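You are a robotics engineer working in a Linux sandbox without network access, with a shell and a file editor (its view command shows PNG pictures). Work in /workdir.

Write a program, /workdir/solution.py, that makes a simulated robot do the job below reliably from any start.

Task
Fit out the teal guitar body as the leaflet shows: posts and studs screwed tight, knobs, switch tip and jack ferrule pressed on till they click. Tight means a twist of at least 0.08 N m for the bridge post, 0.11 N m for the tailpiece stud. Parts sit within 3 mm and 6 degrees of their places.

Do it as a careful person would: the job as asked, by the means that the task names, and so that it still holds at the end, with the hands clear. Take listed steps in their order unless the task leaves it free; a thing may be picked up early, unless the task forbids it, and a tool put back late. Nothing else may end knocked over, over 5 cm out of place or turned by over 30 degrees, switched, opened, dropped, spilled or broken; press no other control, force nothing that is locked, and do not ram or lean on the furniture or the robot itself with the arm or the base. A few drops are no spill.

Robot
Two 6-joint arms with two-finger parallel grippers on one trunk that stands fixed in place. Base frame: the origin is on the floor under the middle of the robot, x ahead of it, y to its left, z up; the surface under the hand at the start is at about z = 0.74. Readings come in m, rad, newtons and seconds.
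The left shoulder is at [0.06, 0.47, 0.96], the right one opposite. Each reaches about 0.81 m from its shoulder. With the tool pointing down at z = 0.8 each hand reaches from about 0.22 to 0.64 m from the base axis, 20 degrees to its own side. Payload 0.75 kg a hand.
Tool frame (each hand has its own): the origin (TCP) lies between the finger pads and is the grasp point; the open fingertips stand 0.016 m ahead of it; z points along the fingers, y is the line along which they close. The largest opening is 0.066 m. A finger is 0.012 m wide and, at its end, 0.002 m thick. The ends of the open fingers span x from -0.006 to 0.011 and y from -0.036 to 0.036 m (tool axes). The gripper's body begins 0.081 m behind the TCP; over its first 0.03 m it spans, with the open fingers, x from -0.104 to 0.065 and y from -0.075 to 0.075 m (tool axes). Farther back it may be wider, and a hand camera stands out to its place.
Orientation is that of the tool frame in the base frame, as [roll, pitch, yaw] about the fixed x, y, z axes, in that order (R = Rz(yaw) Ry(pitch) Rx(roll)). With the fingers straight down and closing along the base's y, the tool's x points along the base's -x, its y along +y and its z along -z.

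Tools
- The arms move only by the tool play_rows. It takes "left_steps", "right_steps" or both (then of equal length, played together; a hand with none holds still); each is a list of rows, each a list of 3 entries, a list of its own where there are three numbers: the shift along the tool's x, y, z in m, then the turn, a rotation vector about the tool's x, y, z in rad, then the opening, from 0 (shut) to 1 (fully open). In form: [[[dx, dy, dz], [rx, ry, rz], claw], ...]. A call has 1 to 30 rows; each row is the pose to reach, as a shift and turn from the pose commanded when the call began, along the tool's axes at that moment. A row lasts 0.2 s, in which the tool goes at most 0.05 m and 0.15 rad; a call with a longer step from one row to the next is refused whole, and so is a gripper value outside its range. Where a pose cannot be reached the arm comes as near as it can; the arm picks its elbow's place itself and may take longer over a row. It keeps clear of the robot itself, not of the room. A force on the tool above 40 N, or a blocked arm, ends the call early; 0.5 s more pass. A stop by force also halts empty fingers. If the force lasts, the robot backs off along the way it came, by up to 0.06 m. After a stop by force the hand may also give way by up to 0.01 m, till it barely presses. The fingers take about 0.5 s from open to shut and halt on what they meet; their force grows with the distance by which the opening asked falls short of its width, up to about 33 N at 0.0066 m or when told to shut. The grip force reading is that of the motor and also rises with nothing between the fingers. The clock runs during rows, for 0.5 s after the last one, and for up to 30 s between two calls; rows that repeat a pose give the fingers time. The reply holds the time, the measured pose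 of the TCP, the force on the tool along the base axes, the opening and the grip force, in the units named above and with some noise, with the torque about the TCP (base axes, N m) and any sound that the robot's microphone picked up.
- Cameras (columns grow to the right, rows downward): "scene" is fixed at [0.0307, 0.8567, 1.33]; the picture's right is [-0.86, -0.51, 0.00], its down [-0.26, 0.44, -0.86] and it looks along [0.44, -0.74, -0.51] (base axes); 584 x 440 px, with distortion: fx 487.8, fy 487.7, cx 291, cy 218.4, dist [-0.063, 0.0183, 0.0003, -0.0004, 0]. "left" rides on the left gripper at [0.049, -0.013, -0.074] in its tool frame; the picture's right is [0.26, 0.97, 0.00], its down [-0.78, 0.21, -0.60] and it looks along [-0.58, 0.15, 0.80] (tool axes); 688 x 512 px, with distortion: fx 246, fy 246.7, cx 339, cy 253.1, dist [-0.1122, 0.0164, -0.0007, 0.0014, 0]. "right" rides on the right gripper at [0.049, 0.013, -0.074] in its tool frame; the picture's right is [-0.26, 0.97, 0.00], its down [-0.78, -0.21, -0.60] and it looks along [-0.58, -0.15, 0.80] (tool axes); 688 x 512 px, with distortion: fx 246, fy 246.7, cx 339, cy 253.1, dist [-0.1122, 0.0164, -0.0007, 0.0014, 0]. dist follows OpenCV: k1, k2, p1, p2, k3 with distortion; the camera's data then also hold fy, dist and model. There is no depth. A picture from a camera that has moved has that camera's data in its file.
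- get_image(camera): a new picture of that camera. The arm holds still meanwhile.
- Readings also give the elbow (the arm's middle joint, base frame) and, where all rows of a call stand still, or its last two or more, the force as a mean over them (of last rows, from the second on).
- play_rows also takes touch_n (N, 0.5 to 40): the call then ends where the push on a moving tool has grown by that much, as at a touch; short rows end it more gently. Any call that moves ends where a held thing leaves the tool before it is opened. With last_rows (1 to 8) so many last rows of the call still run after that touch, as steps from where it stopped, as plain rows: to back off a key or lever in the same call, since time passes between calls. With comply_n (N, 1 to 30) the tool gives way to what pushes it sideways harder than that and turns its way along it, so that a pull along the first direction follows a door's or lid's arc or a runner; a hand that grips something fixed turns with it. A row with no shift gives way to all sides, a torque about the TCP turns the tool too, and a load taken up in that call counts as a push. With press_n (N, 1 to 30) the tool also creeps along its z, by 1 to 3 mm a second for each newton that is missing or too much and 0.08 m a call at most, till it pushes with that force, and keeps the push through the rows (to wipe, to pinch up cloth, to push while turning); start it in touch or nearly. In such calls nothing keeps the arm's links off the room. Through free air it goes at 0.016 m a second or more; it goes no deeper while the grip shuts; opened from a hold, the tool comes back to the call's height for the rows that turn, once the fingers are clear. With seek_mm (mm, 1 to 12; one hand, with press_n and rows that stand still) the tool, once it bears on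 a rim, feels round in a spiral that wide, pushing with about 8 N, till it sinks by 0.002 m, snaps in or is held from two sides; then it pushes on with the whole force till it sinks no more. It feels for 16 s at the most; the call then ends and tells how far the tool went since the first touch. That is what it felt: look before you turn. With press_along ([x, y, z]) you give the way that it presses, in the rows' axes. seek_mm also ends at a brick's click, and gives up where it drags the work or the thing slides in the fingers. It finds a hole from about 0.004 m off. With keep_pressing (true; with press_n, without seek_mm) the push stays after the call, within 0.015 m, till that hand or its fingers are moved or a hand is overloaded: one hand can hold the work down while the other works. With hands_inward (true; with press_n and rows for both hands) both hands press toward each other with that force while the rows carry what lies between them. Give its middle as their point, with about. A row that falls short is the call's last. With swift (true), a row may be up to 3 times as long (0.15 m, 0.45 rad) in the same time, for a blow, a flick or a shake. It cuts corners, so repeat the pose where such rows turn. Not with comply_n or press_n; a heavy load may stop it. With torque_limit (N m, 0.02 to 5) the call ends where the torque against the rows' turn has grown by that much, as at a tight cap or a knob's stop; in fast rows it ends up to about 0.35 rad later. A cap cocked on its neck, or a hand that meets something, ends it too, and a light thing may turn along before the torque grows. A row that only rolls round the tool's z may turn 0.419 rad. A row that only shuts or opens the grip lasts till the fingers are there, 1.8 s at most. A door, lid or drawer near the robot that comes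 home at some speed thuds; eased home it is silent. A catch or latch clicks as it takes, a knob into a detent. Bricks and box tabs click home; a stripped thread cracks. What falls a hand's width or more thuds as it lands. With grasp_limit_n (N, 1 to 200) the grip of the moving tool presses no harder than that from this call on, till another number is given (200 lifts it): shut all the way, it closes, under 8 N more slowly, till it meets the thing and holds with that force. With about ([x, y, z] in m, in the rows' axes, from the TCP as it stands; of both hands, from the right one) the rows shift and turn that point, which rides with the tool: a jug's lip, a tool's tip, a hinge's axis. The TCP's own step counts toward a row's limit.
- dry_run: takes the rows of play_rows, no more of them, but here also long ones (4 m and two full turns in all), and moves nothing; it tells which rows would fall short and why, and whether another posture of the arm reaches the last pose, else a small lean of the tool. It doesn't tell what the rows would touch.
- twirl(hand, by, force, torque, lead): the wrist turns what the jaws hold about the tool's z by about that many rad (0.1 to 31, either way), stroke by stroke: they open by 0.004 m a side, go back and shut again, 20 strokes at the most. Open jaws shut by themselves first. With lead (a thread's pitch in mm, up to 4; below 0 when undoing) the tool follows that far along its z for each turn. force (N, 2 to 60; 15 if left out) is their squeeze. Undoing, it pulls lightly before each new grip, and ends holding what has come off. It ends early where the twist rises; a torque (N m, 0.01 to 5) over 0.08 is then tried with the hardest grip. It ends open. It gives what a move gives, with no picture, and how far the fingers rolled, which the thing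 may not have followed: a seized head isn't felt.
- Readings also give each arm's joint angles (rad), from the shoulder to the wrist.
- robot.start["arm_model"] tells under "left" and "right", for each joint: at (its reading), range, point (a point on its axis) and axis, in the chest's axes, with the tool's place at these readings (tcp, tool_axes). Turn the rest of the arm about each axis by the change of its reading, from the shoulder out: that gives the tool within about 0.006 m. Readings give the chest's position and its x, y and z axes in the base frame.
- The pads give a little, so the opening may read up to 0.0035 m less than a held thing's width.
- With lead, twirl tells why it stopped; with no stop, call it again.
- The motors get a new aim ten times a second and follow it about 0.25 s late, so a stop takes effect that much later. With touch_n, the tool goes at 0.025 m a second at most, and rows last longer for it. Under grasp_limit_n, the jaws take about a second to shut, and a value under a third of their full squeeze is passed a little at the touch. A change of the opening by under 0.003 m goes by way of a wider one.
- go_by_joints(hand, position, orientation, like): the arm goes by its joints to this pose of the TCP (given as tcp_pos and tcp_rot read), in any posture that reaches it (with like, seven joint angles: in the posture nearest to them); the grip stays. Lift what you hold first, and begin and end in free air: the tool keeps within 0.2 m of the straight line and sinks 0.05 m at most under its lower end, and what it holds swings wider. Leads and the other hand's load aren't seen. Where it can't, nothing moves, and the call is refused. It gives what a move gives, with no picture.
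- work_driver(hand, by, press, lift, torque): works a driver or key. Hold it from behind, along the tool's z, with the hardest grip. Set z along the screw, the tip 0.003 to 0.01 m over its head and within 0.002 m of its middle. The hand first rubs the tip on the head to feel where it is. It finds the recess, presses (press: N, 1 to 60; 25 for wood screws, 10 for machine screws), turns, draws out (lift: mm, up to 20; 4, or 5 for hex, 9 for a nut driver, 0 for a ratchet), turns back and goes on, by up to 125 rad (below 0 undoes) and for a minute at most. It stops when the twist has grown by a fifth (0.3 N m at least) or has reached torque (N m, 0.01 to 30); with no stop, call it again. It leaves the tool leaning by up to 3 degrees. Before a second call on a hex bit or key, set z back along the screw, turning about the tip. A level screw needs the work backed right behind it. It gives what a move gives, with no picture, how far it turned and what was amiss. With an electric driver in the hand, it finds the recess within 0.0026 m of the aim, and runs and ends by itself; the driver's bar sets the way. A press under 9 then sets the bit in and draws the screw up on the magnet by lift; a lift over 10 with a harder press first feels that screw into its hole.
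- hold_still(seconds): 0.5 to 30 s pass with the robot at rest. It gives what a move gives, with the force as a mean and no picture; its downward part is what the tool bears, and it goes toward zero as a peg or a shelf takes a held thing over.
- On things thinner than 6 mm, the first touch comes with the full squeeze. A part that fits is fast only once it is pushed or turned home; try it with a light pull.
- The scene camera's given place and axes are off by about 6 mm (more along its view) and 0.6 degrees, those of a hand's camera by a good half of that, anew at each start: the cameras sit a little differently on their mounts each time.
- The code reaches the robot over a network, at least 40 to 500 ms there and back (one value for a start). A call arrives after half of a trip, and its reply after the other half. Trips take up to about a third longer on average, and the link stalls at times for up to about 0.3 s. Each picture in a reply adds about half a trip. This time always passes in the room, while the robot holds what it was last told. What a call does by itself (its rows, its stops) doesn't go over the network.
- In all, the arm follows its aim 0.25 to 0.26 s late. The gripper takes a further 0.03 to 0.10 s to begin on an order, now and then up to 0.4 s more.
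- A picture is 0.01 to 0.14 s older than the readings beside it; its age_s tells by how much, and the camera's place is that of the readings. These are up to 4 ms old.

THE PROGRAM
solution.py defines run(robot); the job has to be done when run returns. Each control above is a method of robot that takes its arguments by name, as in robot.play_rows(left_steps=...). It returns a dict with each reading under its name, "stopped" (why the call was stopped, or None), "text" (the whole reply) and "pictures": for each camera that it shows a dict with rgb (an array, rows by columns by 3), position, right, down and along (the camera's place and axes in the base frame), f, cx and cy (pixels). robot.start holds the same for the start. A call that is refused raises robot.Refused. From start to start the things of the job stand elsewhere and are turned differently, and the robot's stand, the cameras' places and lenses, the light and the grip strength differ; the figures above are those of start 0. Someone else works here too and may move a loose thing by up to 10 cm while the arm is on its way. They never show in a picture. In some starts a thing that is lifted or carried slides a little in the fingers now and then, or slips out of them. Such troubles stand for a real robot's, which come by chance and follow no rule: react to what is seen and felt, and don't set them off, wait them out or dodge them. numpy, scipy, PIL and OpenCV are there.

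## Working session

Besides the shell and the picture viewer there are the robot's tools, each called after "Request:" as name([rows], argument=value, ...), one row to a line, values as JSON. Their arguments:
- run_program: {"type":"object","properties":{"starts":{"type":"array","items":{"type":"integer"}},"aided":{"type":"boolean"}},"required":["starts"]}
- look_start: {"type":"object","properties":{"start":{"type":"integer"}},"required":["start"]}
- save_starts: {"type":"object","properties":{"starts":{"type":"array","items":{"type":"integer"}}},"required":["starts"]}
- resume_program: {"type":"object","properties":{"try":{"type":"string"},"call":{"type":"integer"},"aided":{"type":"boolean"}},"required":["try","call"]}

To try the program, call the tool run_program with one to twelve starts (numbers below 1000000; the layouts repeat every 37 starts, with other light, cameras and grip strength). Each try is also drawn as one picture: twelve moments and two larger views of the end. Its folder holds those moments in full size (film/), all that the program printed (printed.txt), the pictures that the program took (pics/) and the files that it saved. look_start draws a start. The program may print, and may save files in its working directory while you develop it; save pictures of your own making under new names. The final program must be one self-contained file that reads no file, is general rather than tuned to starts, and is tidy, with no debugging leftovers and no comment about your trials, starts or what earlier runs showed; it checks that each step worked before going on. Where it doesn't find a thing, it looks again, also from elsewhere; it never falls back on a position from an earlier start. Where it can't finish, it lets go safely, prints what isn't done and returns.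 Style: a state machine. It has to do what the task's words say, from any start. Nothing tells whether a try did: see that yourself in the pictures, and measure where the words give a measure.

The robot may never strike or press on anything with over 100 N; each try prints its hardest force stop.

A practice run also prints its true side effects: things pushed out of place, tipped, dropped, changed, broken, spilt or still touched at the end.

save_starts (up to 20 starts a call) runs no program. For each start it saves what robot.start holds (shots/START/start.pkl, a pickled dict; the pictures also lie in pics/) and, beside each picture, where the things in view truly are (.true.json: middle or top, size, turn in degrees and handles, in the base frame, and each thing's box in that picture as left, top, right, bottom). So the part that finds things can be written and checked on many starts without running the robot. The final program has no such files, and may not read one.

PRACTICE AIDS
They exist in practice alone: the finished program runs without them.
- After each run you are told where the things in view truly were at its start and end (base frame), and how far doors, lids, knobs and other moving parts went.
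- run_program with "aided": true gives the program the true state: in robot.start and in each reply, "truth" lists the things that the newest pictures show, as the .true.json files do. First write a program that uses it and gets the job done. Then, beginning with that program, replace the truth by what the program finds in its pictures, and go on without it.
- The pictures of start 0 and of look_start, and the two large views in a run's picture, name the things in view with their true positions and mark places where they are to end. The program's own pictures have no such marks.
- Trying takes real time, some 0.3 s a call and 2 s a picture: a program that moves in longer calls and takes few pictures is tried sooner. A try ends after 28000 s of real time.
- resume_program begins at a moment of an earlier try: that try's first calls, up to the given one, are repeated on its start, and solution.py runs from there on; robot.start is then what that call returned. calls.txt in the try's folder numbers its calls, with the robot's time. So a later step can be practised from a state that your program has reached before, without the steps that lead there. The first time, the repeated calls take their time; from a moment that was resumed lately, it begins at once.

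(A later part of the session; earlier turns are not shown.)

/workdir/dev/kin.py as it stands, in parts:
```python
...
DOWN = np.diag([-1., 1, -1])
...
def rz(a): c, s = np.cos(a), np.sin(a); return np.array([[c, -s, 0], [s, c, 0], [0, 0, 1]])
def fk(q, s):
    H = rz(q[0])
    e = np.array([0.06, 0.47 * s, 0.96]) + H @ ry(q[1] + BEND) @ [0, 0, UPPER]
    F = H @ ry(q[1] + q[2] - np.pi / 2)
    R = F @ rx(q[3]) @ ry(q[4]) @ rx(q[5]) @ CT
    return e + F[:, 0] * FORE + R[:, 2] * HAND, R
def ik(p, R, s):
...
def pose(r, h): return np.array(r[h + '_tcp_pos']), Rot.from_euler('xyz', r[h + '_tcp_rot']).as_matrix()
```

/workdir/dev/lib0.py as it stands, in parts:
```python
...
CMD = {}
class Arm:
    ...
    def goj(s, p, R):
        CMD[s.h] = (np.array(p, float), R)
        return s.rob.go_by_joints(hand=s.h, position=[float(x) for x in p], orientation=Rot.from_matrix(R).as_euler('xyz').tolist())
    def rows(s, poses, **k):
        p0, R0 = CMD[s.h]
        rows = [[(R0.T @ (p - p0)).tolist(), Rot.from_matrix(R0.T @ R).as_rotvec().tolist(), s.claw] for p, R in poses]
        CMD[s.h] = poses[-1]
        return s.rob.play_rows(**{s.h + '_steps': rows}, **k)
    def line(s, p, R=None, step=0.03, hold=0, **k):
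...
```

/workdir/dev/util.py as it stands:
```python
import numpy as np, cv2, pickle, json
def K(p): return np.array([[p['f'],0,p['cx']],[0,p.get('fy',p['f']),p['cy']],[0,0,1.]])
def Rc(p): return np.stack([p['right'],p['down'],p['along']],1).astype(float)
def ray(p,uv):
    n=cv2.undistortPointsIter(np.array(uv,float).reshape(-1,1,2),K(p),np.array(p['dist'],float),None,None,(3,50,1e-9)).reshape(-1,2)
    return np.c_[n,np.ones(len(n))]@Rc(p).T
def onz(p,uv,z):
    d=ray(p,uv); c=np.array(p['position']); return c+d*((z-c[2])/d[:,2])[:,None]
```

Request:
run_program(starts=[0], aided=true)

```text
start 0: the program ran to its end; ended at 237 s after 219 calls; force stops 0; side effects: none; picture: runs/005_start0/film.png
truly, at the start (base frame, m): neck pickup middle [0.672, -0.282, 0.752], turned 85.0 degrees; pickup ring middle [0.66, -0.418, 0.744], turned -6.0 degrees; bridge pickup middle [0.325, -0.337, 0.752], turned 70.0 degrees; pickup ring middle [0.433, -0.35, 0.744], turned -70.0 degrees; guitar bridge middle [0.449, -0.511, 0.746], turned 57.0 degrees; tailpiece middle [0.388, -0.26, 0.746], turned 102.0 degrees; white pickguard middle [0.581, 0.375, 0.758], turned -84.0 degrees; switch washer middle [0.5, 0.423, 0.757], turned -84.0 degrees; bridge post middle [0.501, -0.231, 0.754], turned 132.0 degrees; tailpiece stud middle [0.287, -0.253, 0.755], turned 60.0 degrees; bridge post middle [0.516, -0.389, 0.754], turned 56.0 degrees; tailpiece stud middle [0.349, -0.477, 0.755], turned 81.0 degrees; volume knob middle [0.272, 0.405, 0.747], turned -101.0 degrees; volume knob middle [0.416, 0.356, 0.747], turned -4.0 degrees; tone knob middle [0.755, 0.3, 0.747], turned 118.0 degrees; tone knob middle [0.369, 0.435, 0.747], turned -50.0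 degrees
truly, at the end (base frame, m): neck pickup middle [0.667, -0.364, 0.752], turned 137.0 degrees; pickup ring middle [0.662, -0.448, 0.744], turned -5.0 degrees; bridge pickup middle [0.325, -0.337, 0.752], turned 70.0 degrees; pickup ring middle [0.433, -0.35, 0.744], turned -70.0 degrees; guitar bridge middle [0.449, -0.511, 0.746], turned 57.0 degrees; tailpiece middle [0.388, -0.26, 0.746], turned 102.0 degrees; white pickguard middle [0.581, 0.375, 0.758], turned -84.0 degrees; switch washer middle [0.5, 0.423, 0.757], turned -84.0 degrees; tailpiece stud middle [0.287, -0.253, 0.755], turned 60.0 degrees; bridge post middle [0.516, -0.389, 0.754], turned 56.0 degrees; tailpiece stud middle [0.349, -0.477, 0.755], turned 81.0 degrees; volume knob middle [0.272, 0.405, 0.747], turned -101.0 degrees; volume knob middle [0.416, 0.356, 0.747], turned -4.0 degrees; tone knob middle [0.755, 0.3, 0.747], turned 118.0 degrees; tone knob middle [0.369, 0.435, 0.747], turned -50.0 degrees; switch tip middle [0.489, 0.526, 0.749], turned -45.0 degrees
left hand would fall short: row 1 (row 1: the arm is stretched; short by 0.244 m and 0.0 rad; no clear posture reaches the last pose from here) ['stopped', 'text', 'left hand would fall short', 'truth', 'pictures']
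every row is in reach ['stopped', 'text', 'every row is in reach', 'truth', 'pictures']
taken ['stopped', 'text', 'taken', 'truth', 'pictures']
unreach (0.46, 0.06, 0.785) -0.3 0.1 0.3
unreach (0.46, 0.0, 0.785) 0.3 0 0.3
unreach (0.53, -0.11, 0.785) 0.6 0 0.14
unreach [0.672, -0.282, 0.755] 0 0 0.14
unreach [0.66, -0.418, 0.755] 0 0 0.14
```

```bash
cd /workdir/dev && ls -la ../runs/005_start0 && df -h /workdir | tail -1 && cat >> util.py <<'EOF'
def sheet(ims,path='/tmp/a.png',cols=3,scale=1.,labels=None):
    out=[]
    for i,im in enumerate(ims):
        im=np.ascontiguousarray(cv2.resize(im,None,fx=scale,fy=scale,interpolation=cv2.INTER_CUBIC if scale>=1 else cv2.INTER_AREA))
        if im.ndim==2: im=cv2.cvtColor(im,cv2.COLOR_GRAY2RGB)
        if labels is not None:
            cv2.putText(im,str(labels[i]),(3,14),0,0.5,(0,0,0),3); cv2.putText(im,str(labels[i]),(3,14),0,0.5,(255,255,0),1)
        out.append(im)
    H=max(o.shape[0] for o in out); W=max(o.shape[1] for o in out)
    out=[np.pad(o,((0,H-o.shape[0]),(0,W-o.shape[1]),(0,0))) for o in out]
    while len(out)%cols: out.append(np.zeros_like(out[0]))
    cv2.imwrite(path,np.vstack([np.hstack(out[i:i+cols]) for i in range(0,len(out),cols)])[:,:,::-1])
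EOF
python3 -c "
from util import *
L=pickle.load(open('../runs/005_start0/log.pkl','rb'))
P=[(l['tag'],list(l['reply']['pictures'].items())[0]) for l in L if l['name']=='get_image'][1:]
print(np.mean([l['wall'] for l in L if l['name']=='get_image']),np.mean([l['wall'] for l in L if l['tag']=='hyst']),sum(l['wall'] for l in L))
idx=[i for i,p in enumerate(P) if p[0]=='body']; print(len(P),idx)
idx=[0,1,4,5,7,9,20,21,24]
sheet([P[i][1][1]['rgb'][:400] for i in idx],labels=idx,scale=0.9)
"
```

```text
total 50548
drwxr-xr-x 4 agent agent     4096 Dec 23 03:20 .
drwxr-xr-x 6 agent agent     4096 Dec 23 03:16 ..
-rw-r--r-- 1 agent agent     4624 Jan  1  1970 calls.txt
drwxr-xr-x 2 agent agent     4096 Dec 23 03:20 film
-rw-r--r-- 1 agent agent  1328994 Jan  1  1970 film.png
-rw-r--r-- 1 agent agent 50392566 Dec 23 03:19 log.pkl
drwxr-xr-x 2 agent agent     4096 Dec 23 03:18 pics
-rw-r--r-- 1 agent agent      556 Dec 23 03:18 printed.txt
-rw-r--r-- 1 agent agent     5817 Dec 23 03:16 solution.py
/dev/vda        252G  1.5G   80G   2% /
0.8440623638477731 0.5649400387913728 174.9277262687683
46 [0, 1, 2, 3, 4, 5, 6, 7, 8, 9, 20, 21, 22, 23, 24, 25, 26]
```

View /tmp/a.png

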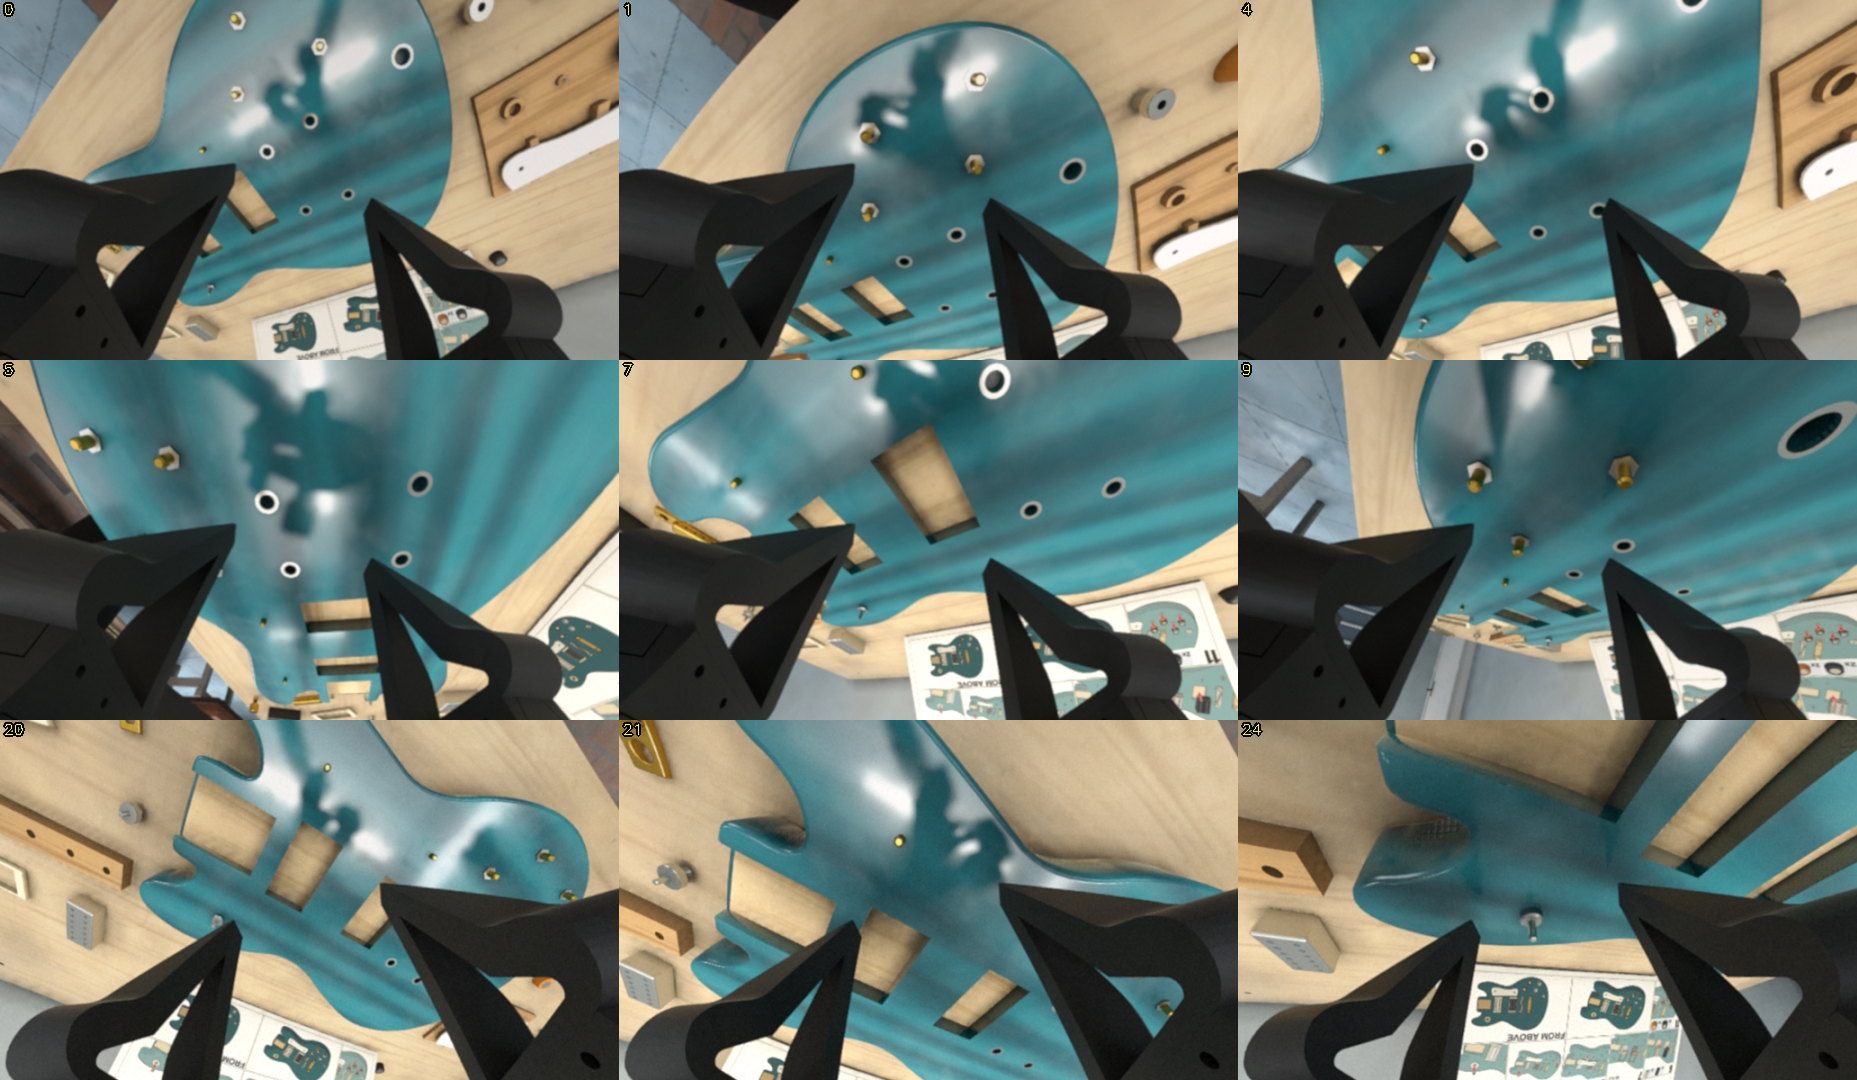

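```bash
cd /workdir/dev && python3 -c "
from util import *
L=pickle.load(open('../runs/005_start0/log.pkl','rb'))
P=[(l['tag'],list(l['reply']['pictures'].items())[0]) for l in L if l['name']=='get_image'][1:]
idx=[11,12,13,14,15,16,17,18]+list(range(28,46))
sheet([P[i][1][1]['rgb'][20:290,200:480] for i in idx],labels=idx,scale=1.0,cols=7)
"
```

```text
(no output)
```

View /tmp/a.png

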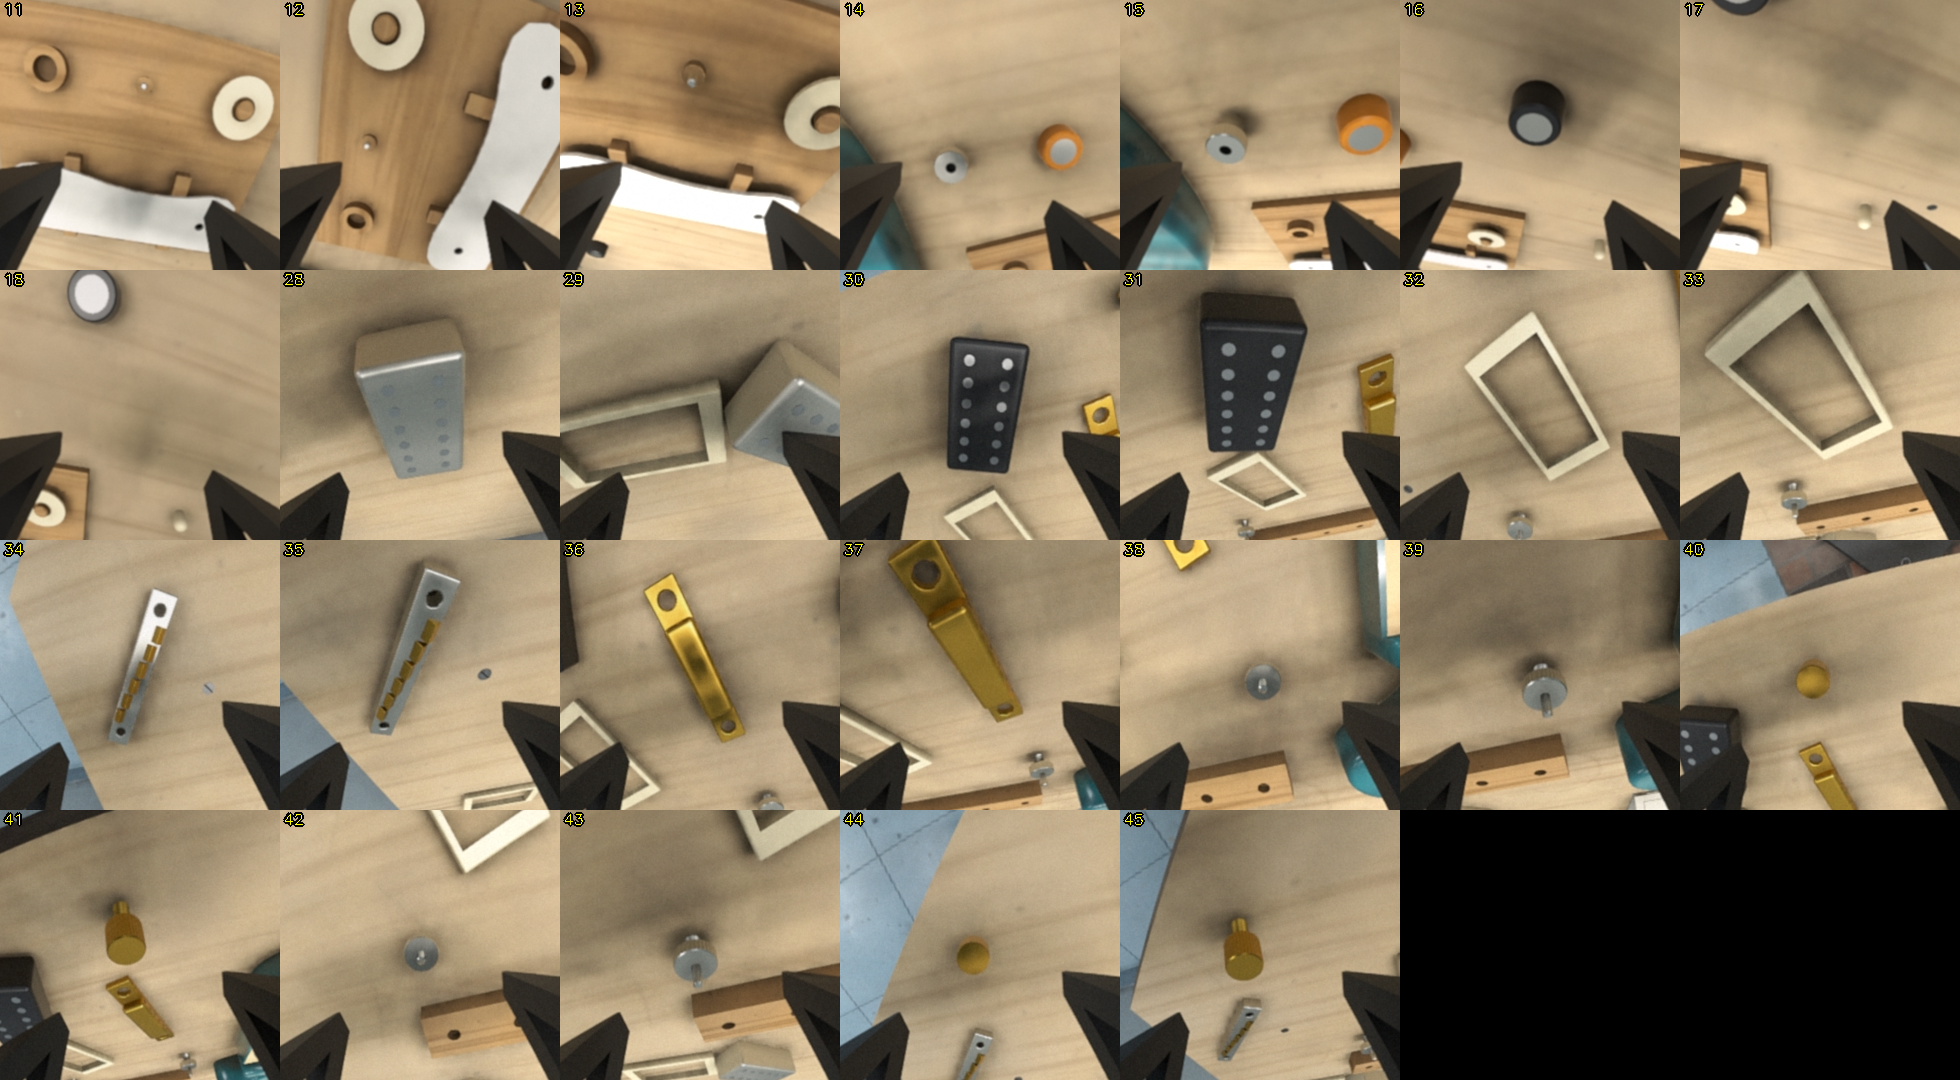

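```bash
cd /workdir/dev && python3 -m pip list 2>/dev/null | head -40; which gcc g++ cc; cat > ba0.py <<'EOF'
from util import *
from kin import *
from scipy.optimize import least_squares
L=pickle.load(open('../runs/005_start0/log.pkl','rb'))
P=[dict(list(l['reply']['pictures'].values())[0],hand=l['args']['camera'],before=l['before']) for l in L if l['name']=='get_image'][1:]
O={0:((0,0),dict(jack=(402,56),sn=(310,121),pn=(267,152),sf=(348,194),pf=(306,210),a=(237,21),b=(319,46),c=(236,94),p1=(203,150),B0=(243,170),B1=(278,220),B2=(254,235),sw=(211,287))),
1:((619,0),dict(jack=(1072,170),sn=(956,234),pn=(904,261),pf=(945,308),p1=(830,260),d=(975,79),b=(975,163),a=(869,132),c=(868,211),B0=(871,276),B1=(913,314),B2=(891,325),B3=(843,289))),
4:((1238,0),dict(sn=(1541,99),pn=(1477,149),sf=(1598,210),pf=(1538,232),c=(1423,58),p1=(1385,149),B1=(1501,245),B2=(1467,261),sw=(1423,322))),
5:((0,360),dict(sn=(266,502),sf=(420,484),pn=(290,569),pf=(401,559),a=(89,440),c=(168,458),p1=(264,621),p2=(286,679),B0=(301,603),B3=(307,633),N0=(314,659),N3=(317,676))),
7:((619,360),dict(pn=(994,381),pf=(1031,510),sf=(1113,488),p1=(859,373),p2=(738,482),B0=(931,424),B1=(980,524),B2=(931,544),B3=(871,460),N0=(819,496),N1=(882,565),N2=(857,574),N3=(788,517),sw=(861,610))),
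20:((0,720),dict(p2=(327,769),p1=(432,857),pf=(391,962),sf=(417,981),c=(490,875),a=(545,856),N3=(303,823),N0=(343,847),N1=(300,911),N2=(265,891),B2=(342,932),B1=(368,947),sw=(218,919))),
21:((619,720),dict(p2=(900,842),N3=(873,908),N0=(930,938),N1=(883,1003),B3=(991,971),B0=(1029,990),B1=(961,1039),B2=(934,1026),pf=(996,1051),sf=(1028,1064)))}
names=sorted({n for o in O.values() for n in o[1]})
X0={n:np.mean([onz(P[i],[(np.array(o[n])-off+.5)/.9-.5],.785)[0] for i,(off,o) in O.items() if n in o],0) for n in names}
def proj(p,c,R,X): return cv2.projectPoints((X-c)@R,np.zeros(3),np.zeros(3),K(p),np.array(p['dist'],float))[0].reshape(-1,2)
def res(x):
    X=dict(zip(names,np.c_[x[:2*len(names)].reshape(-1,2),np.full(len(names),x[-1])])); r=[]
    for k,(i,(off,o)) in enumerate(O.items()):
        d=x[2*len(names)+6*k:][:6]; p=P[i]
        r+=list((proj(p,p['position']+d[:3],Rot.from_rotvec(d[3:]).as_matrix()@Rc(p),np.array([X[n] for n in o]))-((np.array(list(o.values()))-off+.5)/.9-.5)).ravel())
        r+=list(d[:3]/.006)+list(d[3:]/.06)
    return np.array(r)
x=np.r_[np.ravel([X0[n][:2] for n in names]),np.zeros(6*len(O)),.785]
s=least_squares(res,x); x=s.x; print(np.sqrt(np.mean(s.fun**2)),x[-1])
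X=dict(zip(names,x[:2*len(names)].reshape(-1,2)))
o=(X['pn']+X['pf'])/2; ax=sum(X['N%d'%i] for i in range(4))/4-(X['sn']+X['sf'])/2; ax/=np.linalg.norm(ax); A=np.array([ax,[-ax[1],ax[0]]])
print(o,np.degrees(np.arctan2(ax[1],ax[0])))
for n in names: print(n,X[n].round(4),(A@(X[n]-o)*1000).round(1))
for k,i in enumerate(O):
    d=x[2*len(names)+6*k:][:6]; print(i,(d[:3]*1000).round(1),np.degrees(d[3:]).round(2))
EOF
python3 ba0.py; python3 -c "
from util import *
from kin import *
L=pickle.load(open('../runs/005_start0/log.pkl','rb'))
H=[l for l in L if l['tag']=='hyst']
np.set_printoptions(linewidth=200,suppress=True)
q0=ik(*H[0]['cmd']['left'],1); print(q0)
for j in range(6):
    h=H[len(H)-120+20*j:][:20]
    print('cmd ',np.array([(ik(*l['cmd']['left'],1)-q0)[j]*1000 for l in h]).round(0))
    print('meas',np.array([(ik(*pose(l['reply'],'left'),1)-q0)[j]*1000 for l in h]).round(1))
print([l['reply']['left_contact_force'] for l in H[20:40]])
print([l['reply']['left_tcp_pos'] for l in H[100:110]])
"
```

```text
7.220942142618205 0.7956101253533233
[0.4433361  0.07348104] -88.32318742284438
B0 [0.4142 0.0419] [ 30.7 -30.1]
B1 [0.474  0.0419] [32.5 29.7]
B2 [0.4736 0.0092] [65.1 28.4]
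B3 [0.4149 0.0072] [ 65.4 -30.4]
N0 [ 0.4174 -0.0344] [107.1 -29.1]
N1 [ 0.4763 -0.0327] [107.1  29.8]
N2 [ 0.4771 -0.0643] [138.7  29.8]
N3 [ 0.4186 -0.0679] [140.6 -28.8]
a [0.321  0.1314] [ -61.5 -120.5]
b [0.372  0.1638] [-92.4 -68.6]
c [0.3596 0.1005] [-29.4 -82.9]
d [0.336  0.1856] [-115.3 -104.1]
jack [0.4102 0.2102] [-137.7  -29.2]
p1 [0.3817 0.0255] [ 46.1 -63. ]
p2 [ 0.3842 -0.0734] [145.1 -63.4]
pf [0.4744 0.0742] [ 0.2 31.1]
pn [0.4122 0.0727] [ -0.2 -31.1]
sf [0.475  0.1136] [-39.2  32.8]
sn [0.4102 0.115 ] [-42.5 -31.9]
sw [ 0.5116 -0.0931] [168.6  63.4]
0 [15.6  4.1 12.6] [-2.01  6.77 -4.83]
1 [-7.7 17.9  8.8] [-4.34 -1.19 -5.81]
4 [-2.3 -0.4  5. ] [-2.88  3.93 -3.56]
5 [-11.6 -25.7 -11.2] [-2.1   7.36  6.94]
7 [-9.8 -4.5  2.8] [-1.87  2.46  2.41]
20 [ 12.1   1.1 -16.9] [3.27 5.45 0.96]
21 [ 3.6  7.5 -1. ] [-0.1   1.72  3.03]
[-0.7150917   0.62423891  1.31808919  0.          1.19926456 -0.0150917 ]
cmd  [  5.  10.  15.  20.  25.  30.  25.  20.  15.  10.   5.   0.  -5. -10. -15. -20. -15. -10.  -5.   0.]
meas [-160.2 -155.4 -151.6 -144.7 -140.9 -137.9 -137.8 -139.5 -149.2 -149.8 -152.  -162.1 -164.2 -172.1 -175.9 -179.6 -179.8 -177.  -172.  -163.6]
cmd  [  5.  10.  15.  20.  25.  30.  25.  20.  15.  10.   5.   0.  -5. -10. -15. -20. -15. -10.  -5.   0.]
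meas [-17.9 -16.3 -15.5  -9.6   0.5   5.5   5.7   6.6   6.    5.2   4.1   4.4  -4.2  -7.8 -14.2 -15.2 -17.2 -17.7 -18.3 -17.1]
cmd  [  5.  10.  15.  20.  25.  30.  25.  20.  15.  10.   5.   0.  -5. -10. -15. -20. -15. -10.  -5.   0.]
meas [68.9 74.1 74.8 79.7 88.2 97.7 99.  91.7 85.7 85.6 80.1 78.  68.7 62.1 61.  47.4 46.6 46.9 58.1 59.4]
cmd  [  5.  10.  15.  20.  25.  30.  25.  20.  15.  10.   5.  -0.  -5. -10. -15. -20. -15. -10.  -5.  -0.]
meas [  5.7  10.4  16.   20.1  23.3  29.3  25.6  25.6  25.5  14.5  14.5   3.6   3.6   1.8 -11.7 -13.4 -13.4  -8.2  -8.6  -2.4]
cmd  [  5.  10.  15.  20.  25.  30.  25.  20.  15.  10.   5.   0.  -5. -10. -15. -20. -15. -10.  -5.   0.]
meas [-25.3 -15.2 -13.3 -13.3  -1.9  -1.7   1.1  -1.9  -1.9 -16.1 -15.7 -24.2 -24.2 -36.7 -36.7 -35.9 -38.3 -37.6 -35.5 -23.2]
cmd  [  5.  10.  15.  20.  25.  30.  25.  20.  15.  10.   5.  -0.  -5. -10. -15. -20. -15. -10.  -5.  -0.]
meas [-165.5 -152.8 -152.6 -151.6 -142.8 -132.2 -143.1 -142.7 -146.4 -146.4 -154.9 -159.3 -165.2 -175.6 -174.2 -180.8 -180.8 -181.3 -173.8 -171.6]
[[0.2, -0.6, 1.1], [3.0, -3.2, 1.4], [-2.8, 3.5, 1.4], [0.8, -1.0, 3.3], [-1.4, 1.3, 1.6], [-5.6, 7.0, 1.4], [-4.7, 4.8, 2.1], [-6.2, 6.8, 0.4], [0.9, -0.8, -0.6], [3.1, -4.2, -1.2], [1.1, -2.5, -2.5], [7.2, -5.5, -2.4], [2.0, -2.5, -4.1], [6.7, -7.9, -1.6], [2.9, -4.4, -3.5], [4.2, -5.0, -3.6], [2.6, -2.9, -4.7], [7.2, -8.2, -3.2], [7.5, -8.1, -2.4], [0.8, -0.6, -1.0]]
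[[0.3727, 0.0936, 0.8502], [0.3725, 0.0933, 0.8502], [0.3728, 0.0928, 0.8504], [0.3728, 0.0929, 0.8503], [0.3728, 0.0941, 0.8502], [0.3727, 0.0937, 0.8503], [0.3727, 0.0929, 0.8505], [0.3734, 0.0936, 0.8501], [0.3728, 0.0942, 0.8501], [0.3725, 0.0937, 0.8502]]which: no gcc in (/usr/local/sbin:/usr/local/bin:/usr/sbin:/usr/bin:/sbin:/bin)
which: no g++ in (/usr/local/sbin:/usr/local/bin:/usr/sbin:/usr/bin:/sbin:/bin)
which: no cc in (/usr/local/sbin:/usr/local/bin:/usr/sbin:/usr/bin:/sbin:/bin)
```

```bash
cd /workdir/dev && python3 -c "
from util import *
from kin import *
L=pickle.load(open('../runs/005_start0/log.pkl','rb'))
np.set_printoptions(linewidth=200,suppress=True)
for l in L[:100]:
    if l['name']=='play_rows':
        h='left' if 'left_steps' in l['args'] else 'right'; s=1 if h=='left' else -1
        p,R=pose(l['reply'],h); c=l['cmd'][h]
        extra={k:v for k,v in l['reply'].items() if not k.startswith(('left_','right_','chest','tr','te','pic','left j','right j','stopped'))}
        print(h,len(l['args'][h+'_steps']),((p-c[0])*1000).round(0),(Rot.from_matrix(R@c[1].T).as_rotvec()*1000).round(0),ik(*c,s).round(2),extra)
" | head -36; python3 - <<'EOF'
import sys; sys.path.insert(0,'/workdir/dev')
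import os; os.chdir('/workdir/dev')
import io,contextlib
with contextlib.redirect_stdout(io.StringIO()): exec(open('ba0.py').read())
k=0
for i,(off,o) in O.items():
    print(i,{n:tuple(s.fun[k+2*j:k+2*j+2].round(0).astype(int).tolist()) for j,n in enumerate(o)}); k+=2*len(o)+6
EOF
```

```text
left 10 [-1.  2. -6.] [14. 16.  7.] [-0.76  0.61  1.15  0.    1.38  0.04] {'time': 5.5}
left 5 [ -2.   4. -16.] [31. 25.  0.] [-0.83  0.51  1.56  0.    1.07 -0.03] {'time': 7.2}
left 14 [ -4.   1. -14.] [22. 23. -4.] [-0.8   0.46  1.65  0.    1.03 -1.6 ] {'time': 10.6}
left 25 [ -3.   5. -10.] [24. 16. 10.] [-0.87  0.48  1.62  0.    1.04  1.33] {'time': 16.3}
left 12 [-5.  2. -9.] [13. 14. -2.] [-0.73  0.78  1.08  0.    1.28  0.07] {'time': 19.3}
left 11 [ -3.   3. -20.] [29. 27.  0.] [-0.72  0.7   1.22 -0.1   1.2   1.32] {'time': 22.2}
left 20 [ -4.   2. -11.] [ 15.  22. -10.] [-0.67  0.69  1.24 -0.    1.21 -1.07] {'time': 26.8}
left 11 [ -3.   6. -11.] [19. 21.  4.] [-0.84  0.79  1.04  0.01  1.01 -0.04] {'time': 29.7}
left 6 [ -8.   1. -25.] [30. 41.  1.] [-0.61  0.76  1.06  0.03  1.13 -0.12] {'time': 31.6}
left 7 [ -4.   3. -13.] [23. 19.  4.] [-0.76  0.38  1.95 -0.55  0.41  0.9 ] {'time': 33.6}
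left 12 [-5.  1. -9.] [-0. 18. -1.] [-0.21  0.24  1.52  0.    1.38 -0.21] {'time': 36.7}
left 7 [-9. -2. -7.] [ 2. 24.  4.] [-0.18  0.67  1.36  0.    1.12 -0.18] {'time': 38.7}
left 13 [ -4.   3. -17.] [ 8. 37.  8.] [-0.21  0.63  1.42 -0.    1.09  1.29] {'time': 42.0}
left 14 [ -5.   2. -15.] [ 9. 34.  3.] [-0.23  0.45  1.93  0.38  0.29 -0.57] {'time': 45.5}
left 7 [ -9.   5. -13.] [14. 32.  7.] [-0.43  0.38  1.88  0.    0.89  0.07] {'time': 47.6}
left 5 [-5. -0. -8.] [10. 25. -9.] [-0.4   0.26  2.32 -0.67  0.08  0.76] {'time': 49.4}
left 6 [-3.  1. -7.] [ 3. 18. -7.] [-0.14  0.16  2.57  2.42  0.1  -2.55] {'time': 51.2}
left 6 [-69. -48.  -4.] [ 9. 15. -1.] [ 0.16  0.37  2.15 -0.55  0.14  0.68] {'time': 53.0, 'left hand out of reach, approached as far as the arm can': "row 3 (row 3: the arm can't take that pose from this posture; short by 0.026 m and 0.0 rad)"}
left 5 [-70. -47.  -3.] [ 2. 11.  4.] [0.11 0.5  1.7  0.   0.94 0.11] {'time': 54.6}
left 10 [-67. -49. -11.] [21. 25.  1.] [-0.27 -0.07  1.92  0.    1.29 -0.27] {'time': 57.3}
right 12 [-4. -3. -9.] [-14.  16.  -0.] [0.81 0.9  0.62 0.   1.62 0.01] {'time': 60.3}
right 4 [ -6.  -7. -23.] [-32.  32.   5.] [0.88 0.81 1.01 0.   1.32 0.08] {'time': 61.8}
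right 11 [-3. -2. -7.] [-11.  12.   1.] [ 0.81  0.9   0.81  0.    1.43 -1.19] {'time': 64.7}
right 19 [-3. -1. -7.] [-14.  15.   3.] [0.76 0.92 0.77 0.   1.45 1.06] {'time': 69.1}
right 9 [ -5.  -5. -24.] [-30.  34.  -4.] [ 0.66  0.69  1.38 -0.05  0.57  0.1 ] {'time': 71.6}
right 7 [ -5.  -3. -12.] [-15.  12.   4.] [ 0.91  0.95  0.77 -0.    1.12  0.01] {'time': 73.6}
right 5 [ -5.  -4. -18.] [-28.  26.  -0.] [ 0.84  0.54  1.66  0.36  0.5  -0.64] {'time': 75.3}
right 13 [ -3.   0. -12.] [-6. 23.  2.] [0.3  0.27 1.48 0.   1.39 0.3 ] {'time': 78.5}
right 10 [ -7.  -3. -12.] [-6. 30. -3.] [ 0.35  0.9   1.06 -0.25  0.72  0.5 ] {'time': 81.2}
right 6 [ -7.   2. -25.] [-1. 43. -2.] [ 0.1   0.76  1.35 -0.09  0.54  0.17] {'time': 83.0}
right 13 [-4. -3. -5.] [-7. 14. -4.] [0.45 0.16 2.24 0.   0.75 0.45] {'time': 86.3}
right 5 [-1. -1.  0.] [ 3.  2. -9.] [ 0.66  0.08  2.61 -1.43  0.3   2.03] {'time': 88.1}
right 6 [-6. -3. -3.] [-6. 12.  6.] [0.3  0.4  1.85 0.   0.9  0.3 ] {'time': 90.0}
right 5 [-3. -5. -9.] [-12.  25.  -8.] [ 0.4   0.26  2.29 -1.01  0.22  1.36] {'time': 91.8}
right 7 [-3. -1. -5.] [ 2. 12. -2.] [-0.1   0.39  1.85  0.    0.9  -0.1 ] {'time': 93.9}
right 5 [ -4.   1. -10.] [ 8. 29.  3.] [-0.14  0.25  2.31  0.71  0.11 -0.83] {'time': 95.7}
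0 {'jack': (-1, -2), 'sn': (-13, 7), 'pn': (-5, 5), 'sf': (-13, -7), 'pf': (-4, -3), 'a': (10, -8), 'b': (2, -1), 'c': (13, -10), 'p1': (3, 10), 'B0': (-3, 8), 'B1': (0, 2), 'B2': (1, 1), 'sw': (10, 1)}
1 {'jack': (1, 2), 'sn': (-18, 9), 'pn': (-6, 6), 'pf': (-3, -7), 'p1': (4, 7), 'd': (0, 0), 'b': (-2, 0), 'a': (1, -10), 'c': (11, -8), 'B0': (3, 5), 'B1': (3, -2), 'B2': (1, -5), 'B3': (6, 5)}
4 {'sn': (-14, 9), 'pn': (-6, 8), 'sf': (-11, -7), 'pf': (-2, -1), 'c': (20, -26), 'p1': (4, 13), 'B1': (-1, 5), 'B2': (3, 5), 'sw': (9, -1)}
5 {'sn': (3, -31), 'sf': (15, -4), 'pn': (-6, -13), 'pf': (8, 5), 'a': (6, 13), 'c': (13, 55), 'p1': (-14, -12), 'p2': (-12, -6), 'B0': (-8, -5), 'B3': (-9, -2), 'N0': (-10, 1), 'N3': (-10, 1)}
7 {'pn': (4, 1), 'pf': (3, -1), 'sf': (-1, -4), 'p1': (-1, -5), 'p2': (7, 2), 'B0': (0, 0), 'B1': (-4, 3), 'B2': (-3, -1), 'B3': (0, 2), 'N0': (2, 4), 'N1': (-2, -2), 'N2': (-6, 1), 'N3': (3, 5), 'sw': (-8, -6)}
20 {'p2': (-4, -1), 'p1': (-4, -7), 'pf': (3, -1), 'sf': (1, -7), 'c': (6, 4), 'a': (-4, 8), 'N3': (-1, -1), 'N0': (-1, 0), 'N1': (2, 2), 'N2': (2, 5), 'B2': (2, 0), 'B1': (3, 1), 'sw': (-2, -5)}
21 {'p2': (0, -1), 'N3': (1, 0), 'N0': (0, 1), 'N1': (-2, 0), 'B3': (-2, -1), 'B0': (-2, 3), 'B1': (8, 0), 'B2': (0, -2), 'pf': (1, 0), 'sf': (-2, 0)}
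```

```bash
cd /workdir/dev && sed -i 's/a=(89,440),c=(168,458)/d=(89,440),b=(168,458)/' ba0.py && python3 ba0.py
```

```text
1.0934545420153188 0.7791321967999518
[0.46868512 0.07638627] -90.50712444426964
B0 [0.4326 0.0431] [ 33.6 -35.8]
B1 [0.504  0.0404] [35.7 35.6]
B2 [0.504  0.0043] [71.7 36. ]
B3 [0.4318 0.0049] [ 71.8 -36.2]
N0 [ 0.4314 -0.0436] [120.3 -36.2]
N1 [ 0.5035 -0.0453] [121.4  35.9]
N2 [ 0.5043 -0.0828] [158.8  37.1]
N3 [ 0.431  -0.0822] [158.9 -36.3]
a [0.3366 0.1154] [ -37.8 -132.4]
b [0.3828 0.1588] [-81.7 -86.6]
c [0.3769 0.0832] [ -6.  -91.8]
d [0.3428 0.1775] [-100.  -126.8]
jack [0.4189 0.2128] [-136.  -51.]
p1 [0.3974 0.0255] [ 51.5 -70.8]
p2 [ 0.3911 -0.0857] [162.8 -76.1]
pf [0.5064 0.076 ] [ 0.1 37.7]
pn [0.431  0.0768] [ -0.1 -37.7]
sf [0.5112 0.1246] [-48.6  42.1]
sn [0.4272 0.1256] [-48.8 -41.9]
sw [ 0.5554 -0.1195] [195.2  88.5]
0 [-1.8 -0.4  2.1] [-1.24 -1.7   0.4 ]
1 [-2.   0.6 -0.9] [-1.39 -2.14  0.26]
4 [ 0.  -2.4  2.2] [-0.51 -1.71  0.8 ]
5 [3.7 1.1 1.3] [-1.63 -1.71  0.67]
7 [ 0.  -0.5  1.1] [-1.55 -0.88  0.4 ]
20 [-3.1  2.6 -3. ] [-2.17 -2.79 -1.59]
21 [ 3.3 -1.  -2.9] [-1.16 -0.54 -0.9 ]
```

```bash
cd /workdir/dev && cat >> lib0.py <<'EOF'
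def jmove(A, p, R, hold=1, **k):
    q0 = ik(*CMD[A.h], A.s); q1 = ik(np.array(p, float), R, A.s)
    for n in range(1, 90):
        P = [fk(q0 + (q1 - q0) * t, A.s) for t in np.arange(n + 1) / n]
        if all(np.linalg.norm(a[0] - b[0]) < 0.045 and Rot.from_matrix(a[1].T @ b[1]).magnitude() < 0.14 for a, b in zip(P, P[1:])): break
    P = P[1:] + P[-1:] * hold
    for i in range(0, len(P), 30): r = A.rows(P[i:i + 30], **k)
    return r
EOF
cat > e2.py <<'EOF'
def main(rob, L, Rr):
    R = rz(-0.75) @ DOWN; p = np.array([0.47, 0.1, 0.84])
    L.goj(p + [0, 0, 0.05], R); Rr.goj([0.35, -0.35, 1.0], DOWN)
    L.line(p, R, step=0.01)
    rob.tag = 'still'
    for i in range(6): rob.hold_still(seconds=0.5)
    rob.tag = 'zero'
    for i in range(10): L.rows([(p, R)])
    for ax, d in (('rad', -R[:, 0]), ('tan', R[:, 1])):
        rob.tag = 'step' + ax
        for k in list(range(1, 11)) + list(range(9, -8, -1)): L.rows([(p + d * k * 0.0007, R)])
    rng = np.random.default_rng(0)
    rob.tag = 'approach'
    for i in range(12):
        t = p + np.r_[rng.uniform(-.003, .003, 2), 0]
        L.rows([(t + [0, 0, z], R) for z in (0.025, 0.025, 0.015, 0.008, 0.003, 0, 0)])
    for name, rep, amps in (('dith1', 1, np.linspace(2.5, 0, 11)), ('dith2', 2, np.linspace(1.6, 0, 7))):
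        rob.tag = name
        for i in range(12):
            t = p + rng.uniform(-.003, .003, 3); q = ik(t, R, 1)
            L.rows([fk(q + (-1) ** n * a * np.array([6, 12, -6, 6, -6, 6]) * 1e-3, 1) for n, a in enumerate(amps) for _ in range(rep)])
    rob.tag = 'goj'
    for i in range(10):
        L.goj(p + rng.uniform(-.003, .003, 3), R)
EOF
cat kin.py lib0.py e2.py > ../solution.py
```

```text
(no output)
```

Request:
run_program(starts=[0,1])

```text
start 0: the program ran to its end; ended at 165 s after 119 calls; force stops 0; side effects: none; picture: runs/006_start0/film.png
truly, at the start (base frame, m): neck pickup middle [0.672, -0.282, 0.752], turned 85.0 degrees; pickup ring middle [0.66, -0.418, 0.744], turned -6.0 degrees; bridge pickup middle [0.325, -0.337, 0.752], turned 70.0 degrees; pickup ring middle [0.433, -0.35, 0.744], turned -70.0 degrees; guitar bridge middle [0.449, -0.511, 0.746], turned 57.0 degrees; tailpiece middle [0.388, -0.26, 0.746], turned 102.0 degrees; white pickguard middle [0.581, 0.375, 0.758], turned -84.0 degrees; switch washer middle [0.5, 0.423, 0.757], turned -84.0 degrees; bridge post middle [0.501, -0.231, 0.754], turned 132.0 degrees; tailpiece stud middle [0.287, -0.253, 0.755], turned 60.0 degrees; bridge post middle [0.516, -0.389, 0.754], turned 56.0 degrees; tailpiece stud middle [0.349, -0.477, 0.755], turned 81.0 degrees; volume knob middle [0.272, 0.405, 0.747], turned -101.0 degrees; volume knob middle [0.416, 0.356, 0.747], turned -4.0 degrees; tone knob middle [0.755, 0.3, 0.747], turned 118.0 degrees; tone knob middle [0.369, 0.435, 0.747], turned -50.0 degrees
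truly, at the end (base frame, m): neck pickup middle [0.672, -0.282, 0.752], turned 85.0 degrees; pickup ring middle [0.66, -0.418, 0.744], turned -6.0 degrees; bridge pickup middle [0.325, -0.337, 0.752], turned 70.0 degrees; pickup ring middle [0.433, -0.35, 0.744], turned -70.0 degrees; guitar bridge middle [0.449, -0.511, 0.746], turned 57.0 degrees; tailpiece middle [0.388, -0.26, 0.746], turned 102.0 degrees; white pickguard middle [0.581, 0.375, 0.758], turned -84.0 degrees; switch washer middle [0.5, 0.423, 0.757], turned -84.0 degrees; bridge post middle [0.501, -0.231, 0.754], turned 132.0 degrees; tailpiece stud middle [0.287, -0.253, 0.755], turned 60.0 degrees; bridge post middle [0.516, -0.389, 0.754], turned 56.0 degrees; tailpiece stud middle [0.349, -0.477, 0.755], turned 81.0 degrees; volume knob middle [0.272, 0.405, 0.747], turned -101.0 degrees; volume knob middle [0.416, 0.356, 0.747], turned -4.0 degrees; tone knob middle [0.755, 0.3, 0.747], turned 118.0 degrees; tone knob middle [0.369, 0.435, 0.747], turned -50.0 degrees

start 1: the program ran to its end; ended at 173 s after 119 calls; force stops 0; side effects: none; picture: runs/006_start1/film.png
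truly, at the start (base frame, m): neck pickup middle [0.297, -0.235, 0.752], turned 84.0 degrees; pickup ring middle [0.463, -0.239, 0.744], turned 95.0 degrees; bridge pickup middle [0.346, -0.377, 0.752], turned -130.0 degrees; pickup ring middle [0.594, -0.491, 0.744], turned 118.0 degrees; guitar bridge middle [0.48, -0.307, 0.746], turned 89.0 degrees; tailpiece middle [0.461, -0.4, 0.746], turned -84.0 degrees; white pickguard middle [0.573, 0.375, 0.758], turned -90.0 degrees; switch washer middle [0.498, 0.43, 0.757], turned -90.0 degrees; bridge post middle [0.681, -0.251, 0.754], turned -51.0 degrees; tailpiece stud middle [0.684, -0.434, 0.755], turned 138.0 degrees; bridge post middle [0.643, -0.366, 0.754], turned -3.0 degrees; tailpiece stud middle [0.474, -0.353, 0.755], turned -178.0 degrees; volume knob middle [0.638, 0.322, 0.747], turned -92.0 degrees; volume knob middle [0.544, 0.521, 0.747], turned 54.0 degrees; tone knob middle [0.406, 0.32, 0.747], turned -138.0 degrees; tone knob middle [0.401, 0.46, 0.747], turned 130.0 degrees
truly, at the end (base frame, m): neck pickup middle [0.297, -0.235, 0.752], turned 84.0 degrees; pickup ring middle [0.463, -0.239, 0.744], turned 95.0 degrees; bridge pickup middle [0.346, -0.377, 0.752], turned -130.0 degrees; pickup ring middle [0.594, -0.491, 0.744], turned 118.0 degrees; guitar bridge middle [0.48, -0.307, 0.746], turned 89.0 degrees; tailpiece middle [0.461, -0.4, 0.746], turned -84.0 degrees; white pickguard middle [0.573, 0.375, 0.758], turned -90.0 degrees; switch washer middle [0.498, 0.43, 0.757], turned -90.0 degrees; bridge post middle [0.681, -0.251, 0.754], turned -51.0 degrees; tailpiece stud middle [0.684, -0.434, 0.755], turned 138.0 degrees; bridge post middle [0.643, -0.366, 0.754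], turned -3.0 degrees; tailpiece stud middle [0.474, -0.353, 0.755], turned -178.0 degrees; volume knob middle [0.638, 0.322, 0.747], turned -92.0 degrees; volume knob middle [0.544, 0.521, 0.747], turned 54.0 degrees; tone knob middle [0.406, 0.32, 0.747], turned -138.0 degrees; tone knob middle [0.401, 0.46, 0.747], turned 130.0 degrees
```

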